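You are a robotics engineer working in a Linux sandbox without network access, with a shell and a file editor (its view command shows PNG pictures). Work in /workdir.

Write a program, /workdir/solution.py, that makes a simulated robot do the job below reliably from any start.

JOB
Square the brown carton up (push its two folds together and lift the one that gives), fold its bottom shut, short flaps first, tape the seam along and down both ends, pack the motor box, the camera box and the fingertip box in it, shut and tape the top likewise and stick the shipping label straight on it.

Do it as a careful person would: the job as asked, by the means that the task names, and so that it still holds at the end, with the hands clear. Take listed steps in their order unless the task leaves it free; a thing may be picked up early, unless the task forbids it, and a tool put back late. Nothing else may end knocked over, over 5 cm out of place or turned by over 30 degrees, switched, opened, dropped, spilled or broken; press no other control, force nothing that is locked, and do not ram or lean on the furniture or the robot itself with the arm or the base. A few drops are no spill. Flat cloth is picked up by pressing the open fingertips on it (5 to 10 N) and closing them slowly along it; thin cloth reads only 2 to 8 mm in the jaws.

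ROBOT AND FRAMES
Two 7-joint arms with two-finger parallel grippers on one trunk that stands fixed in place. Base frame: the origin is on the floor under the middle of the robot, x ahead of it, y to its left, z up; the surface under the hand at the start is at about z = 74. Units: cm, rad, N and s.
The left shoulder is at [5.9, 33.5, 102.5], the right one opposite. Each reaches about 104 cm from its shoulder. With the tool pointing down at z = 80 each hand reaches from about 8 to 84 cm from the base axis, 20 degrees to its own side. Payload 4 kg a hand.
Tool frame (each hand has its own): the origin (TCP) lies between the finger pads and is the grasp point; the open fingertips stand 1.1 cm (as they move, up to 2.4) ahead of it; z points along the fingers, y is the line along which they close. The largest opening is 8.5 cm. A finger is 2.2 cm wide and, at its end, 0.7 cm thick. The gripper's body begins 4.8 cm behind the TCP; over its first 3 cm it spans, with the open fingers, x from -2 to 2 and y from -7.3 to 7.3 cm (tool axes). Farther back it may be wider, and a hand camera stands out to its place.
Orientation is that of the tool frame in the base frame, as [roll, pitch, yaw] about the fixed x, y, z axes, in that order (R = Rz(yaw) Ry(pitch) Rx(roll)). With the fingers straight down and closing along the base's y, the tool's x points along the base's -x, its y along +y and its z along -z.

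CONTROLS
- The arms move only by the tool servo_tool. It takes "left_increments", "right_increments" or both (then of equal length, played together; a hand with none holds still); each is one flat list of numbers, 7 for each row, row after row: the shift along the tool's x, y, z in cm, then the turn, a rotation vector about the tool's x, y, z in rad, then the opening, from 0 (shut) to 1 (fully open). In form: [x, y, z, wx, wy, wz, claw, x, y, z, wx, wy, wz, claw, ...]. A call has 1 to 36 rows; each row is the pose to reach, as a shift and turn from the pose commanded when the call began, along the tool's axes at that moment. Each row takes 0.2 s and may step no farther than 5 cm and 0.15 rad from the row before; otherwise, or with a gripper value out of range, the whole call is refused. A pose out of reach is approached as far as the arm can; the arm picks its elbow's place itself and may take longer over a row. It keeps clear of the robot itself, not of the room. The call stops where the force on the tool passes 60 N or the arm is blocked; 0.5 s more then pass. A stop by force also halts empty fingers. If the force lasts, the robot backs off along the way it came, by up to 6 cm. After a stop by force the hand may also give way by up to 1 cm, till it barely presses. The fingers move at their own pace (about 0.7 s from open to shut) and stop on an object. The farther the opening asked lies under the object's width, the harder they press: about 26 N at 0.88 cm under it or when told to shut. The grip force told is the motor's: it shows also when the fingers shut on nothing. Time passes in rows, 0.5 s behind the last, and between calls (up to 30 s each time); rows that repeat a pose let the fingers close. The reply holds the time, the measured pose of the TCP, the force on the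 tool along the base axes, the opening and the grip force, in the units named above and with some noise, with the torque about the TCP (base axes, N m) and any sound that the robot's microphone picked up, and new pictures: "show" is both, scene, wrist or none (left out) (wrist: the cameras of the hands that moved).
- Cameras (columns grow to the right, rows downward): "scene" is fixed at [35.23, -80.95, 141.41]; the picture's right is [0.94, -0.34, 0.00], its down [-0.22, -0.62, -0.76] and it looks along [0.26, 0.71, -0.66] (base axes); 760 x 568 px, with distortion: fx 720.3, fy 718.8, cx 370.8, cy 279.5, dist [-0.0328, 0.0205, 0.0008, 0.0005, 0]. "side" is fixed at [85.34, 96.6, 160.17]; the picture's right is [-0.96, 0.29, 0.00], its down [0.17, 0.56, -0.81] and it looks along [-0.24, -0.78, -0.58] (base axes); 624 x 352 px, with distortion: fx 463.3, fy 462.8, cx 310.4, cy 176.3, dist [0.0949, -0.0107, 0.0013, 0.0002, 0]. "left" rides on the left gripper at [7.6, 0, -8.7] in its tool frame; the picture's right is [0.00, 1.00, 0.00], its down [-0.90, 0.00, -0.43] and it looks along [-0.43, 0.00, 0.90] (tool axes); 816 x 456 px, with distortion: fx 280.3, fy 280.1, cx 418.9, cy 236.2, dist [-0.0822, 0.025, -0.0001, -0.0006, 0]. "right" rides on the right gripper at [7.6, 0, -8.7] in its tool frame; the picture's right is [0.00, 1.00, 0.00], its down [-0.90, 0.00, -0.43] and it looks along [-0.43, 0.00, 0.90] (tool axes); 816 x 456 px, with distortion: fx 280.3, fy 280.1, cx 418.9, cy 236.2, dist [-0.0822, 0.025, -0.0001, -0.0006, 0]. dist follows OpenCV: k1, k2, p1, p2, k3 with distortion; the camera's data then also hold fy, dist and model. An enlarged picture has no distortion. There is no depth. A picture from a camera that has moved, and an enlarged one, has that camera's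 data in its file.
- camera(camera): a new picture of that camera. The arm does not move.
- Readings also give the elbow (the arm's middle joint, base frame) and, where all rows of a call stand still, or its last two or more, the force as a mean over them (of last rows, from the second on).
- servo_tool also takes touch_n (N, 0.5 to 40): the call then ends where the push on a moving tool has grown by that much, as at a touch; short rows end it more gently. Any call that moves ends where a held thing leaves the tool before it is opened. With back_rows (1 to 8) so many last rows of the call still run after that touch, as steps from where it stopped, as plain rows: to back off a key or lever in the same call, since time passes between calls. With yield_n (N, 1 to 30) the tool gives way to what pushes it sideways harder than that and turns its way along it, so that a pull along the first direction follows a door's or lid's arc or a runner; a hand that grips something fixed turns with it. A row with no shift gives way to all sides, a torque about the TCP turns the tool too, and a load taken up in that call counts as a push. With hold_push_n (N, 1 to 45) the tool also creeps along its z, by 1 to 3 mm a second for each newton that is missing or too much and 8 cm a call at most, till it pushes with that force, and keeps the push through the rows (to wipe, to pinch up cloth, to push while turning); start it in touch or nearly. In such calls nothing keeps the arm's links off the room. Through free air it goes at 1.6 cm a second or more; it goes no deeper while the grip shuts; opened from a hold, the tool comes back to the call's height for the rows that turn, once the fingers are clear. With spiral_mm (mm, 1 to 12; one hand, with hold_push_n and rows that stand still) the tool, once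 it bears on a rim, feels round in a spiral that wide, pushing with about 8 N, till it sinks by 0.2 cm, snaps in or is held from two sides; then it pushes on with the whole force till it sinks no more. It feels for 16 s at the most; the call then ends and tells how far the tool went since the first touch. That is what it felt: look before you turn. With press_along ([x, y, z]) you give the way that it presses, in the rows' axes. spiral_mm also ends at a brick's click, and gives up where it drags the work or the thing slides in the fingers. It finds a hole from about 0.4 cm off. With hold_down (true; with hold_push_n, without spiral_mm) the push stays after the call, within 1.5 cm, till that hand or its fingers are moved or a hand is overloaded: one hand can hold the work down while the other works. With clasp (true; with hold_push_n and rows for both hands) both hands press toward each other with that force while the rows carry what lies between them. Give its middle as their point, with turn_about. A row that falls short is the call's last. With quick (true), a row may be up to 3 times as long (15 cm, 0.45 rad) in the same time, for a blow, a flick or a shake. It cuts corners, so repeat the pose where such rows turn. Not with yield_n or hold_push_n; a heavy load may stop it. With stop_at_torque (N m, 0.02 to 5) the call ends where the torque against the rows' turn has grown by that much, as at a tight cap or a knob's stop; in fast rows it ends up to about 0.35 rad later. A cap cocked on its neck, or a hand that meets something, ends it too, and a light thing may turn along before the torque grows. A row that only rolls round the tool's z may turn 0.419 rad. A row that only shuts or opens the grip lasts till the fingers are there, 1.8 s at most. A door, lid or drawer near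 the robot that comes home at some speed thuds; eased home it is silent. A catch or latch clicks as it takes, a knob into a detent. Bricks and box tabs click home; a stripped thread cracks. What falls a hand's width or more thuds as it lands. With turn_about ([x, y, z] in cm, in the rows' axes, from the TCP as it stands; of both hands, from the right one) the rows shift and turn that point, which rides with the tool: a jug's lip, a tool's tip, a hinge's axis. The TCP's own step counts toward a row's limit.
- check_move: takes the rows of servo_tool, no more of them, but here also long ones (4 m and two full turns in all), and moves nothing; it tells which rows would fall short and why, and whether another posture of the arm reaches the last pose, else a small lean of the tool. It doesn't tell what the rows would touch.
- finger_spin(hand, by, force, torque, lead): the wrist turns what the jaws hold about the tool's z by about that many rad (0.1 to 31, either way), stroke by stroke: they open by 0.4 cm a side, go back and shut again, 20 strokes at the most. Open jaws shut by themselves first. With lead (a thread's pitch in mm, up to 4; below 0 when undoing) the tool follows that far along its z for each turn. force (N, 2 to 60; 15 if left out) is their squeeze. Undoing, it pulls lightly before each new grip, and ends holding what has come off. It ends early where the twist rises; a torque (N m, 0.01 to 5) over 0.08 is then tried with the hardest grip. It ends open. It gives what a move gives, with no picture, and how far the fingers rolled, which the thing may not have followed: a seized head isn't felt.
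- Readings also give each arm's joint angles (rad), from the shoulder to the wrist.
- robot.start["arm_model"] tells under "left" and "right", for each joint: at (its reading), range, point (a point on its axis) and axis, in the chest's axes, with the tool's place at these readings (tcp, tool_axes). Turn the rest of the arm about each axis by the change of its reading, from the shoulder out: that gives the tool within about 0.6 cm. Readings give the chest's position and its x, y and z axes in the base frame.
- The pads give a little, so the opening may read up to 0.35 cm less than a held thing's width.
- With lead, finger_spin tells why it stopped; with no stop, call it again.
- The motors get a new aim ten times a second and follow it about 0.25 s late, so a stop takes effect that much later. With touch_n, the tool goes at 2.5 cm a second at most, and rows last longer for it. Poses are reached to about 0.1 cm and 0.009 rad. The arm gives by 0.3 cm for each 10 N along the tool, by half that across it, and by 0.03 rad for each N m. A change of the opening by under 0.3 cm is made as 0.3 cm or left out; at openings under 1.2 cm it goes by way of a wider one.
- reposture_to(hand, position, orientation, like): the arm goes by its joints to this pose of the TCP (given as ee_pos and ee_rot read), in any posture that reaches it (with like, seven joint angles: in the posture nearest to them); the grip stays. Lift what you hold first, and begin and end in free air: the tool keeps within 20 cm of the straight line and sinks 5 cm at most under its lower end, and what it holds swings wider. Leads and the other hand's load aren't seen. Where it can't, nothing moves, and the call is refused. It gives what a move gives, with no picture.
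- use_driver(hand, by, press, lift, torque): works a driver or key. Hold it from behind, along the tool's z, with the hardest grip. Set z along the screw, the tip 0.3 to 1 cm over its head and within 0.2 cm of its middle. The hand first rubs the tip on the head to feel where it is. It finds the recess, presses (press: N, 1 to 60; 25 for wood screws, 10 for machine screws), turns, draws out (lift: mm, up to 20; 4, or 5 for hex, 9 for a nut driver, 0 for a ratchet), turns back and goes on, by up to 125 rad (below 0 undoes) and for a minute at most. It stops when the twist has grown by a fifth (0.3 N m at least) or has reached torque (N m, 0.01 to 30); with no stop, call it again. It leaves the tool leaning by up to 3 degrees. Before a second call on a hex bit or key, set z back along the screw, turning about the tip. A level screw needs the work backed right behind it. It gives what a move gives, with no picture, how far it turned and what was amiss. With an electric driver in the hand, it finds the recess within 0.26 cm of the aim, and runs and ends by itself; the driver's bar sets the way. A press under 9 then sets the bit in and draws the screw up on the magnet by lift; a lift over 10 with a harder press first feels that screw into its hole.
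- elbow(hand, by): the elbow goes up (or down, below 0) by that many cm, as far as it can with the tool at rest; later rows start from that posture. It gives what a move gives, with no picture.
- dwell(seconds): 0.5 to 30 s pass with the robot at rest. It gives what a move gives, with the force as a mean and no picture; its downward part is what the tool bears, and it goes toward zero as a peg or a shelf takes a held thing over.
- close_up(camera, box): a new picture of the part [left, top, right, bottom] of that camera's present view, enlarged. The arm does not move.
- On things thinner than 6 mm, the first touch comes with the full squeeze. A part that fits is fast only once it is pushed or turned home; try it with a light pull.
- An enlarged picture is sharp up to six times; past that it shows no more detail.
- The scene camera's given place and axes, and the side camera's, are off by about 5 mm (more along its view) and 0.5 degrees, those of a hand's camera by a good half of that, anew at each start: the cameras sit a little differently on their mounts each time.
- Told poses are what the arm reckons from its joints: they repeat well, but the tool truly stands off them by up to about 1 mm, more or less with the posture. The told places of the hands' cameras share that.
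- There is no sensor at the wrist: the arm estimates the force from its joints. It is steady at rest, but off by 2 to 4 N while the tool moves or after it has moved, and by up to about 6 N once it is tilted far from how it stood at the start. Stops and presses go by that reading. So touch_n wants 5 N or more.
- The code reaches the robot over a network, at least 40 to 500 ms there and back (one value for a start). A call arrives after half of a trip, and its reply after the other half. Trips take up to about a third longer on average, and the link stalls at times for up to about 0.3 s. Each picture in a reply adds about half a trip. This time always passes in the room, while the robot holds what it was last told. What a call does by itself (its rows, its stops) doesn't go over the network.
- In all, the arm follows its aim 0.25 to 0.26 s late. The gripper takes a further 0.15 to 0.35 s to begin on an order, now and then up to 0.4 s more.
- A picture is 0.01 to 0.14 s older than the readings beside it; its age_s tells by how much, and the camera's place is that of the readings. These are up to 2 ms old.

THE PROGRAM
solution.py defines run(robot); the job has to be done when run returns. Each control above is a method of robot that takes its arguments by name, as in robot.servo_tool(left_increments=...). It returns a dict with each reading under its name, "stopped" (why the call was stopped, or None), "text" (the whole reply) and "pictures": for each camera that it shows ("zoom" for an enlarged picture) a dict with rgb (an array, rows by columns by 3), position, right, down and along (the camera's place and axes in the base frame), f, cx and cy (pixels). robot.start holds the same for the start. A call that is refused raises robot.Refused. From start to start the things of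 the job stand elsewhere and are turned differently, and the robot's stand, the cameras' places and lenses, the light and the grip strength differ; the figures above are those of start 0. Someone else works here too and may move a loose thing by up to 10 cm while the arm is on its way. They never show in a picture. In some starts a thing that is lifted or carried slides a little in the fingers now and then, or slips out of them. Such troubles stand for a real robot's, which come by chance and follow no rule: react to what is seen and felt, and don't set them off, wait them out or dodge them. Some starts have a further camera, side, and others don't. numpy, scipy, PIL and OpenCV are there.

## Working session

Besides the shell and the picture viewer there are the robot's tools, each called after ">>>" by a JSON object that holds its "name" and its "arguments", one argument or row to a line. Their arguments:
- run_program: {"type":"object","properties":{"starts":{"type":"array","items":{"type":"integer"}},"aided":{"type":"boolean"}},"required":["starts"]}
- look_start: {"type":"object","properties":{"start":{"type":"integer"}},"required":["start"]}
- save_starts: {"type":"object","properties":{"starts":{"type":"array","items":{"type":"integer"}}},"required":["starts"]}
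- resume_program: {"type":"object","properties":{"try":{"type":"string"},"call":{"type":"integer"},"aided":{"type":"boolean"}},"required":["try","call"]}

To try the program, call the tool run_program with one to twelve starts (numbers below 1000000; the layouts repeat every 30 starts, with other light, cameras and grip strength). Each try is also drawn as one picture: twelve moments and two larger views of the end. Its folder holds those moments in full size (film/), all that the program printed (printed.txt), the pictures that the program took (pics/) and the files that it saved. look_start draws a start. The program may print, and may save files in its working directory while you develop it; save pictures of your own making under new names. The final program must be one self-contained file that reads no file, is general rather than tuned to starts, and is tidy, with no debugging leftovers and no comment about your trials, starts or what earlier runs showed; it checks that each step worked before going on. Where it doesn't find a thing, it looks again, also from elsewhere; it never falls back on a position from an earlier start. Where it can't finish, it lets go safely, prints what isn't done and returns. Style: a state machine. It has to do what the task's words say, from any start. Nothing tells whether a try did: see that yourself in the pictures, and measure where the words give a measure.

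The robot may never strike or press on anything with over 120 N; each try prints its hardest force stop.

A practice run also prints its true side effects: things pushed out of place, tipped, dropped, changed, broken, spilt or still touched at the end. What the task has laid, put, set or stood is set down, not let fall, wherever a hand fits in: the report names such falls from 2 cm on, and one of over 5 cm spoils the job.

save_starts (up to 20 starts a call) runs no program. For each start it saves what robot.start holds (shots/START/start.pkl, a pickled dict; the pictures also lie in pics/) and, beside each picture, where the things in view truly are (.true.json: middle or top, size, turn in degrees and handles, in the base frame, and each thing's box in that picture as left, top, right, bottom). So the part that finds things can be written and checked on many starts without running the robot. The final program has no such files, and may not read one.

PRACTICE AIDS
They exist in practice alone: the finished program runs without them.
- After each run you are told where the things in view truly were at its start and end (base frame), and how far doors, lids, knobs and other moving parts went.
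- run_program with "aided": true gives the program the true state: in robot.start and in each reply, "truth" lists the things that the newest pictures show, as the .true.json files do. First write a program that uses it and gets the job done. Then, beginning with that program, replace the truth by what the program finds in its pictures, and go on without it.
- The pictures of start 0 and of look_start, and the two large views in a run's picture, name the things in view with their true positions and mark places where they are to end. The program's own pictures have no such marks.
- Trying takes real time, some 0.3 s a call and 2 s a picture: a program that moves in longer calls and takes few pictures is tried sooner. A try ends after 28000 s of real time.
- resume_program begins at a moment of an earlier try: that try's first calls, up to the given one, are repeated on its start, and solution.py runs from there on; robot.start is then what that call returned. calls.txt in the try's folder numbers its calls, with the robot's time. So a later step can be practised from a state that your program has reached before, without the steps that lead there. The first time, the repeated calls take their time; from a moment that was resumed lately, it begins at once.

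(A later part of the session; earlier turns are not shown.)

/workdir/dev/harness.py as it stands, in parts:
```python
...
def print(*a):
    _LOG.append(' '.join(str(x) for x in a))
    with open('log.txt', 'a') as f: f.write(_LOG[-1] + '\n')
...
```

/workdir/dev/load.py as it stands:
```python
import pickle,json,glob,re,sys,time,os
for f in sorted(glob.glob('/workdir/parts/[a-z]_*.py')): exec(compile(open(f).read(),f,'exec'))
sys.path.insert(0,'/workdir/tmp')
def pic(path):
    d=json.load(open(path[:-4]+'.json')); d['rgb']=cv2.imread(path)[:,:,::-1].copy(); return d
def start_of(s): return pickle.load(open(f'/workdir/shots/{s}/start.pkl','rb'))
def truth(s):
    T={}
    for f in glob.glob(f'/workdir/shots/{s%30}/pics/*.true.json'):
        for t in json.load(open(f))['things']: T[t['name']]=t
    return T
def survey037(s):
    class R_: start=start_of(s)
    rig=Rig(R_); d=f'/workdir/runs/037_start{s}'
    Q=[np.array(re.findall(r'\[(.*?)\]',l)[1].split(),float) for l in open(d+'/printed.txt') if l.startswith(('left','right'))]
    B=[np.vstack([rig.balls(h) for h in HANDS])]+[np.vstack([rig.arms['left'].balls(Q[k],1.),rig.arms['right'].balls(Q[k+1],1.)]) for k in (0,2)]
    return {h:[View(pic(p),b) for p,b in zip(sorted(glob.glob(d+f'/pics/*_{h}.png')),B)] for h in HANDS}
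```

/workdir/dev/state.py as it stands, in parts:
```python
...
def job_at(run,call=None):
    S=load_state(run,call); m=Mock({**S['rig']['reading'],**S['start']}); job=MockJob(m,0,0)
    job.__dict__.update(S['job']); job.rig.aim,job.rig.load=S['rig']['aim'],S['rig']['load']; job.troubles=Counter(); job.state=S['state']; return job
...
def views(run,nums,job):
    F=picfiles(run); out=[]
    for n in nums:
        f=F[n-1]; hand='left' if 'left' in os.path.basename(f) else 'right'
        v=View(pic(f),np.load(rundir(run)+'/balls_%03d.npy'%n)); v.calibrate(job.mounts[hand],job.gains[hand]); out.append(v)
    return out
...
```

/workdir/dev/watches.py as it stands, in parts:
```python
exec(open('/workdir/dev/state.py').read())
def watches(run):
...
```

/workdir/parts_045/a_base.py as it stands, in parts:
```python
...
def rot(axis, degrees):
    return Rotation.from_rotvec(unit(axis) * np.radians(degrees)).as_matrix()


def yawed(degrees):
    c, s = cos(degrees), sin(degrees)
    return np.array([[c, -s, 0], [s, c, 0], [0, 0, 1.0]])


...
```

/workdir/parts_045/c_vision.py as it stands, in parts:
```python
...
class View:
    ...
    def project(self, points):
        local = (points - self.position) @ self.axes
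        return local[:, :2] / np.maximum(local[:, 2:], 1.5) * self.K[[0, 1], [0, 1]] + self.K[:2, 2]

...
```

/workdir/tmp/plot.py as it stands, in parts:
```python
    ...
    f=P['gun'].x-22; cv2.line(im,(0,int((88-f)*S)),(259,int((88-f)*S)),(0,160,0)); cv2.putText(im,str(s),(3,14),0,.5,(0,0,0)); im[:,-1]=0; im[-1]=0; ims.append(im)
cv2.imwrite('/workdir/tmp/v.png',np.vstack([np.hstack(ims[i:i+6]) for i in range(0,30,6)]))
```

```bash
cd /workdir && cat dev/mock.py
```

```text
# kinematic mock: plans everything on a layout, believing every step
exec(open('/workdir/dev/load.py').read())
import traceback
class Refused(Exception): pass
class Mock:
    Refused=Refused
    def __init__(s,start):
        s.start=start; s.arms={h:Arm(start['arm_model'][h],np.array(start['chest position']),np.array(start['chest axes'])) for h in HANDS}
        s.q={h:np.array(start[h+'_joint angles']) for h in HANDS}; s.w={h:8.5 for h in HANDS}; s.cmd={h:s.fk(h) for h in HANDS}; s.t=0; s.calls=0; s.job=None; s.least=(99,)
    def fk(s,h):
        p,R,_,_=s.arms[h].forward(s.q[h][None]); return p[0],R[0]
    def reply(s):
        r={'stopped':None,'text':'','clock':s.t}; s.calls+=1
        for h in HANDS:
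            p,R=s.fk(h); r.update({h+'_ee_pos':p,h+'_ee_rot':Rotation.from_matrix(R).as_euler('xyz'),h+'_force':np.zeros(3),h+'_gripper_width':s.w[h],h+'_joint angles':s.q[h]})
        return r
    def servo_tool(s,left_increments=None,right_increments=None,**k):
        for h,inc in (('left',left_increments),('right',right_increments)):
            if inc is None: continue
            rows=np.array(inc).reshape(-1,7); p0,R0=s.cmd[h]; assert len(rows)<=36
            if np.linalg.norm(np.diff(np.vstack([np.zeros(3),rows[:,:3]]),axis=0),axis=1).max()>5: raise Refused('step')
            for r in rows:
                p,R=p0+R0@r[:3],R0@Rotation.from_rotvec(r[3:6]).as_matrix()
                s.q[h]=s.arms[h].solve(p[None],R[None],s.q[h][None],2)[0][0]
            s.q[h]=s.arms[h].solve(p[None],R[None],s.q[h][None],2)[0][0]
            s.cmd[h]=p,R; s.w[h]=max(r[6]*8.5,s.job.jaw(h))
        s.t+=.8+.2*len(rows); return s.reply()
    def dwell(s,seconds): s.t+=seconds; return s.reply()
    def reposture_to(s,hand,position,orientation,like):
        s.t+=1.3+np.abs(np.array(like)-s.q[hand]).max()/.45; s.q[hand]=np.array(like); s.cmd[hand]=s.fk(hand); return s.reply()
def layout(s):
    T=truth(s); P={}
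    mt=next((T['masking tape']['centre'] for _ in [0] if 'masking tape' in T),None)
    if mt is None:
        mt={0:(63.5,32),1:(48.5,22),5:(48.5,27),14:(58.5,22),23:(68.5,22),19:(53.5,32)}[s%30]
    for n in BOXES: P[n]=Place(*T[n]['centre'][:2],T[n]['yaw'])
    L=T['shipping label']; P['label']=P['feeder']=Place(*L['centre'][:2],L['yaw']+90)
    P['gun']=Place(mt[0]-7.6,mt[1]-86.6,10); P['tape roll']=Place(*mt[:2],0)
    C=T['brown carton']; yaw=C['yaw']+90; c=np.array(C['centre'])-yawed(yaw)[:,1]*9.1
    return P,Carton(c[0],c[1],yaw,0,FLAT,0,0,0,0,False),mt
class MockJob(Job):
    def __init__(s,robot,seed,verbose):
        super().__init__(robot); s.seed=seed; robot.job=s; s.log=[]; s.verbose=verbose; s.state=None; s.want=None
    def jaw(s,h):
        n=s.held.get(h) or (s.want if s.want and s.want[0]==h else (0,None))[1]
        return {None:0,'gun':2,'label':.04,**{k:v[1] for k,v in BOXES.items()}}[n]
    def survey(s):
        global from_above,search
        s.places,s.carton,mt=layout(s.seed); g=s.places['gun']; rg=np.random.default_rng(s.seed)
        front=g.x-22; leaflet=Place(g.x+19.3+(0 if s.seed<30 else rg.uniform(0,5)),g.y+31.6+(0 if s.seed<30 else rg.uniform(-8,8)),0)
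        while s.carton.gaps([s.carton[:3]],bench_of(front,leaflet).blocks)[0][0]<.3: leaflet=leaflet._replace(x=leaflet.x+.5)
        s.bench=bench_of(front,leaflet)
        s.rig.play({h:[above(s.rig.aim[h],max(0,107-s.rig.aim[h].p[2]))] for h in HANDS})
        return 'place_flat'
    def snap(s,*a,**k): return None
    def watch(s,*g,**k):
        s.look({h:sights(s.carton.centre,s.carton.yaw+SIDE[h]*105,52,42) for h in HANDS if h not in s.held}); return []
    def confirm(s,*h): pass
    def see(s,n,v): return True
    def measure_grip(s): return True
    def bear(s,*a): return 0
    def lies_inside(s,n,v): s.packed[n]=s.places.pop(n); return True
    def pick(s,h,n,*a):
        s.want=(h,n); super().pick(h,n,*a); s.want=None
    def fetch_gun(s):
        s.want=('right','gun'); r=super().fetch_gun(); s.want=None; return r
    def take_label(s):
        s.want=('left','label'); r=super().take_label(); s.want=None; return r
if __name__=='__main__': tape_shows=lambda *a:True; short_flap_angle=lambda *a:95
if __name__=="__main__": as_tape_tells=lambda v,c:c
if __name__=='__main__': label_on=lambda v,c:Place(0,0,c.yaw+90)
def instrument(job):
    begin=job.rig.begin; travel=job.rig.travel
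    def tr(hand,plan,blocks):
        if len(plan.path)>1:
            st=[f.name for f in traceback.extract_stack() if f.name in Job.__dict__ and f.name not in('run','start','carry','pick')]
            job.log.append('%s.%s%d:%.1f'%(st[-1],hand[0],plan.index,plan.cost))
        return travel(hand,plan,blocks)
    job.rig.travel=tr
    st=job.station
    def station(roll,*w):
        n=len(_N); c=st(roll,*w); job.log.append('@%d(%.0f,%.0f,%.0f)%s'%(roll,c.x,c.y,c.yaw,[round(float(x)) if x<99 else 99 for x in _N[n:]])); return c
    job.station=station
_N=[]; _co=cost_of
def cost_of(*p):
    _N.append(_co(*p)); return _N[-1]
_rate=Rig.rate
def rate_why(rig,hand,options,blocks,load=NO_LOAD,beside=None,tried=24):
    P=_rate(rig,hand,options,blocks,load,beside,tried)
    who=[f.name for f in traceback.extract_stack() if f.name in Job.__dict__][-1:]
    W=os.environ.get('WHY')
    if W and who and who[0] in W.split(',') and (not P or P[0].cost>float(os.environ.get('WLIM',5))):
        arm=rig.arms[hand]; dense=[path[:1]+[pose for a,b in zip(path,path[1:]) for pose in between(a,b,3)] for _,path in options]
        p,R,op=(np.array([[pose[f] for pose in path] for path in dense],float) for f in range(3))
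        index,Q=arm.follow(p,R,np.arange(len(options)),rig.posture(hand))
        reach=np.linalg.norm(p-R[...,2]*31-arm.shoulder,axis=-1)
        if not len(index): print('   why',who,hand,'no IK; reach',reach.min(1).max().round(),reach.max(1).min().round()); return P
        B=arm.balls(Q,op[index],load); g=rig.room(hand,B,blocks); gb=np.min([gap_to_balls(B[:,k],beside) for k in range(0,B.shape[1],3)],0)-.3 if beside is not None else np.full(len(g),99)
        k=(crowding(np.minimum(g.min(1),gb),3)+arm.strain(Q).max(1)).argmin(); st=g[k].argmin()
        G=np.array([gap_to_blocks(B[k,st][:,None],[b]) for b in blocks]); bi,ba=np.unravel_index(G.argmin(),G.shape)
        print('   why',who,hand,'cost',P and round(P[0].cost,1),'opt',index[k],'gap %.1f step %.1f'%(g[k,st],st/3),'block %.1f'%G.min(),blocks[bi].centre.round(),(2*blocks[bi].half).round(),'ball',ba,B[k,st,ba].round(),'beside %.1f strain %.1f'%(gb[k],arm.strain(Q[k]).max()),'reach %.0f-%.0f'%(reach[index[k]].min(),reach[index[k]].max()), Q[k][arm.strain(Q[k]).argmax()].round(1))
    return P
Rig.rate=rate_why
_pair=Rig.pair
def pair_why(plans):
    try: return _pair(plans)
    except Trouble: b=None
    who=[f.name for f in traceback.extract_stack() if f.name in Job.__dict__][-1:]
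    if b is None and who[0] in os.environ.get('WHY','').split(',') and all(plans.values()):
        g,l,r=max(((gap_to_balls(l.balls,r.balls).min(),l,r) for l,r in product(*(varied(plans[h]) for h in HANDS))),key=lambda t:t[0])
        k=gap_to_balls(l.balls,r.balls).argmin(); d=np.linalg.norm(l.balls[k,:,None,:3]-r.balls[k,None,:,:3],axis=-1)-l.balls[k,:,None,3]-r.balls[k,None,:,3]
        i,j=np.unravel_index(d.argmin(),d.shape); print('   pair',who,'gap %.1f step %.1f'%(g,k/3),'opts',l.index,r.index,'costs %.1f %.1f'%(l.cost,r.cost),'balls',i,j,l.balls[k,i].round())
    raise Trouble('pair')
Rig.pair=staticmethod(pair_why)
if __name__=='__main__':
    lim=float(os.environ.get('LIM',0))
    for seed in map(int,sys.argv[1:]):
        t=time.time(); m=Mock(start_of(seed%30)); job=MockJob(m,seed,0); instrument(job); print('==',seed,end=' ')
        job.troubles=type('T',(Counter,),{'__missing__':lambda s,k:9})()
        if os.environ.get('STOP'): setattr(job,os.environ['STOP'],lambda:None)
        job.run()
        print('  ',' '.join(l for l in job.log if l[0]=='@' or float(l.split(':')[1])>lim)); print('   sim %.0f s, %d calls, cpu %.0f'%(m.t,m.calls,time.time()-t),flush=True)
```

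```bash
cd /workdir && cat > tmp/g1.py <<'E'
exec(open('/workdir/dev/state.py').read())
job=job_at('045_start24'); V=views('045_start24',[106,107,108],job)
R=yawed(73)@rot(X,180); o=np.array([42.2,-70.9,76.7])
ims=[]
for v in V:
    gx,gy=np.meshgrid(np.arange(-17,19,.04),np.arange(8,-9,-.04))
    P=o+np.c_[gx.ravel(),gy.ravel(),np.full(gx.size,-2.85)]@R.T
    px=v.project(P).astype(np.float32).reshape(*gx.shape,2)
    im=cv2.remap(v.rgb[:,:,::-1].copy(),px,None,cv2.INTER_CUBIC)
    for x in range(-16,19,2): cv2.line(im,(int((x+17)/.04),0),(int((x+17)/.04),12),(0,0,0),1); cv2.putText(im,str(x),(int((x+17)/.04)-6,26),0,.4,(0,0,0))
    for y in range(-8,9,2): cv2.line(im,(0,int((8-y)/.04)),(900,int((8-y)/.04)),(0,200,0) if y==0 else (120,120,120),1); cv2.putText(im,str(y),(2,int((8-y)/.04)-2),0,.4,(0,0,0))
    ims.append(im)
cv2.imwrite('tmp/v.png',np.vstack(ims))
E
python3 tmp/g1.py
```

```text
(no output)
```

View /workdir/tmp/v.png

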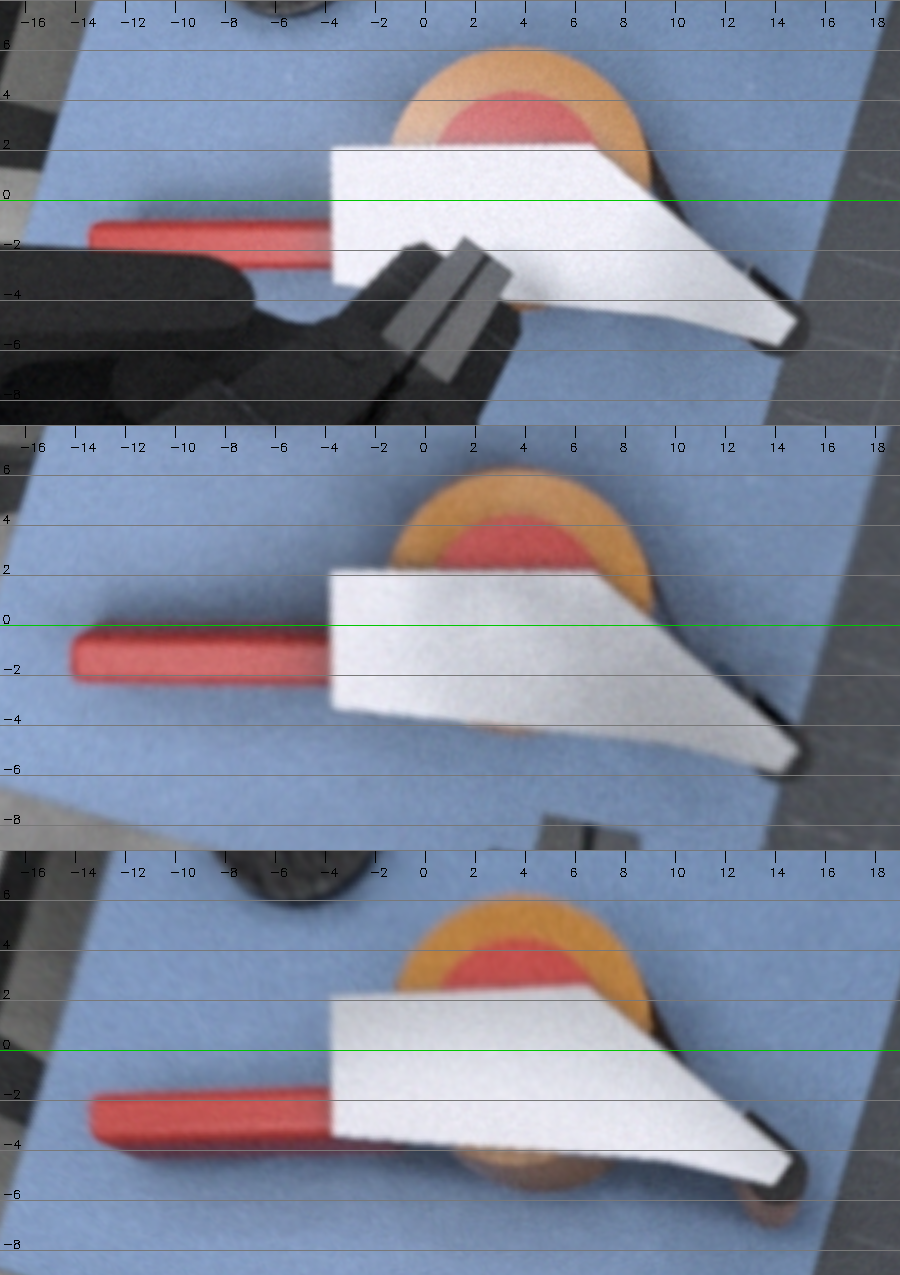

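```bash
cd /workdir && python3 - <<'E'
import re,glob,ast,numpy as np
for d in sorted(glob.glob('runs/045_start*')):
    out=[]
    for l in open(d+'/log.txt'):
        m=re.match(r'\s+#(\d+) (\d+)s (\S+) (\S+) ([lr])\[([^\]]*)\]',l)
        if not m: continue
        who=m[3]; p=[round(float(x)) for x in m[6].split(',')]
        if who=='pick:12' or who=='take_label:19': out.append('\n  %s %s %s'%(who[:4],m[5],p)); h=m[5]; t0=int(m[2])
        if who.split(':')[0] in('stow','lay_label') and m[4]=='repo': out.append(('' if m[5]==h else m[5])+str(p)+'@%d'%(int(m[2])-t0))
    print(d,' '.join(out).replace(', ',','))
E
grep -h "take_label:1[5-9]\|pick:1" runs/045_start1/log.txt | cut -c1-100 | head
```

```text
runs/045_start1 
  pick l [30,0,92] [30,0,98]@2 [47,-14,106]@6 [47,-14,100]@7 
  pick r [31,16,91] [30,16,97]@1 [39,-16,106]@6 [39,-16,100]@7 
  pick r [39,7,91] [44,4,107]@4 [49,-3,108]@6 [47,-20,99]@9 l[38,7,110]@322 l[21,-6,93]@329 l[46,-14,112]@337 l[46,-14,100]@339 [49,-22,97]@348
runs/045_start11 
  pick r [34,4,92] [50,-12,105]@5 [50,-14,107]@7 [50,-24,100]@9 
  pick r [42,19,91] [55,-4,99]@5 [52,-17,108]@9 [41,-25,100]@11 
  pick r [47,9,91] [61,-5,104]@2 [58,-19,107]@3 [44,-31,99]@5 l[18,2,104]@487 l[24,-7,100]@489 l[34,-19,104]@493 l[51,-23,100]@499 [53,-32,97]@513
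runs/045_start13 
  pick l [31,0,92] [27,-6,96]@2 [29,-14,103]@4 [51,-16,100]@7 
  pick r [30,17,91] [47,1,105]@3 [52,-10,106]@5 [43,-18,99]@8 
  pick r [42,16,91] [48,14,108]@3 [51,9,112]@4 [51,-22,99]@11 l[38,1,97]@297 l[26,-3,88]@300 l[23,-14,94]@304 l[50,-16,100]@308 [54,-24,98]@314
runs/045_start18 
  pick l [32,13,92] [35,3,101]@3 [41,-8,106]@9 [51,-8,100]@12 
  pick l [42,31,91] [48,22,98]@2 [46,4,109]@5 [43,-10,99]@7 
  pick r [34,22,91] [38,22,108]@3 [43,18,113]@4 [51,-14,99]@8 l[48,12,106]@495 l[51,6,102]@497 l[50,-8,99]@500 [54,-16,97]@505
runs/045_start2 
  pick l [51,26,92] [61,23,105]@5 [58,-6,116]@13 [51,-14,100]@16 
  pick r [40,21,91] [43,24,98]@2 [45,-13,107]@10 [43,-16,99]@11 
  pick r [46,22,91] [56,0,104]@3 [55,4,104]@5 [47,-22,99]@7 l[51,12,118]@345 l[40,-4,104]@353 l[50,-14,120]@362 l[50,-14,100]@365 [53,-22,97]@371
runs/045_start23 
runs/045_start24 
  pick r [38,-4,92] [46,-3,102]@8 [48,-4,101]@9 [51,-22,100]@11 
  pick r [47,10,91] [52,-6,103]@2 [48,-25,108]@4 [43,-24,100]@6 
  pick r [43,12,91] [55,1,108]@2 [55,-23,108]@4 [51,-29,99]@6
runs/045_start27 
  pick l [28,3,92] [45,2,95]@4 [50,-6,108]@6 [48,-18,100]@8 
  pick r [37,19,91] [38,19,108]@2 [41,15,112]@4 [39,-19,100]@9 
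  pick r [38,2,91] [38,3,101]@2 [43,-13,104]@4 [42,-26,99]@5 l[32,12,97]@316 l[14,11,90]@319 l[16,-9,96]@323 l[48,-15,100]@327 [51,-24,97]@338
runs/045_start4 
  pick l [41,39,92] [54,35,100]@3 [58,1,114]@8 [51,-8,100]@9 
  pick r [37,28,91] [55,10,109]@4 [57,-2,110]@7 [43,-10,100]@10 
  pick r [35,17,91] 
  pick r [34,15,91] [35,13,104]@2 [44,-3,106]@5 [47,-16,99]@8 l[43,11,105]@286 l[50,5,102]@288 l[50,-8,100]@291 [53,-16,97]@296
runs/045_start5 
  pick r [36,7,92] [39,5,108]@2 [46,-6,108]@4 [49,-24,100]@6 
  pick r [45,17,91] [49,-7,100]@3 [45,-18,106]@4 [41,-26,100]@6 
  pick r [38,-5,91] [58,-9,105]@4 [59,-36,111]@8 [45,-32,99]@9 l[18,16,91]@291 l[32,-17,117]@295 l[49,-23,100]@300 [52,-32,97]@306
runs/045_start7 
  pick r [51,2,92] [50,7,110]@2 [54,-7,113]@10 [55,-17,100]@11 
  pick r [55,18,91] [68,-4,112]@4 [65,-16,111]@6 [47,-20,100]@9 
  pick r [51,2,91] [53,4,106]@2 [55,1,110]@4 [55,-24,99]@8 l[57,6,118]@422 l[46,-4,103]@429 l[55,-17,120]@438 l[55,-17,100]@442 [57,-26,97]@449
runs/045_start9 
  pick l [55,27,92] [65,8,102]@3 [61,-6,110]@4 [55,-7,100]@6 
  pick r [44,23,91] [49,23,101]@2 [56,-1,112]@7 [47,-10,100]@9 
  pick r [46,13,91] [46,13,103]@2 [55,-14,111]@7 [55,-14,99]@8 l[56,17,110]@320 l[54,0,99]@322 l[54,-7,112]@325 l[54,-7,99]@328 [57,-15,97]@341
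  #242 595s pick:12 S l[30.2, 0.0, 91.7] F[-0.0, 0.0, -3.0] w4.51 
  #268 642s pick:12 S r[30.6, 15.6, 91.2] F[-0.0, -0.0, -2.0] w4.99 
  #295 692s pick:12 S r[39.3, 7.0, 90.8] F[-0.0, -1.0, -1.0] w4.00 
  #431 1004s take_label:15 S l[45.2, 5.9, 82.6] F[-1.0, -2.0, 6.0] w0.04 
  #432 1006s take_label:16 S l[45.6, 5.7, 84.6] F[0.0, -3.0, -1.0] w0.04 
  #433 1008s take_label:17 S l[44.3, 6.0, 87.6] F[2.0, -2.0, 1.0] w0.04 
  #434 1012s take_label:18 S l[38.4, 6.8, 97.6] F[0.0, -4.0, -0.0] w0.04 
```

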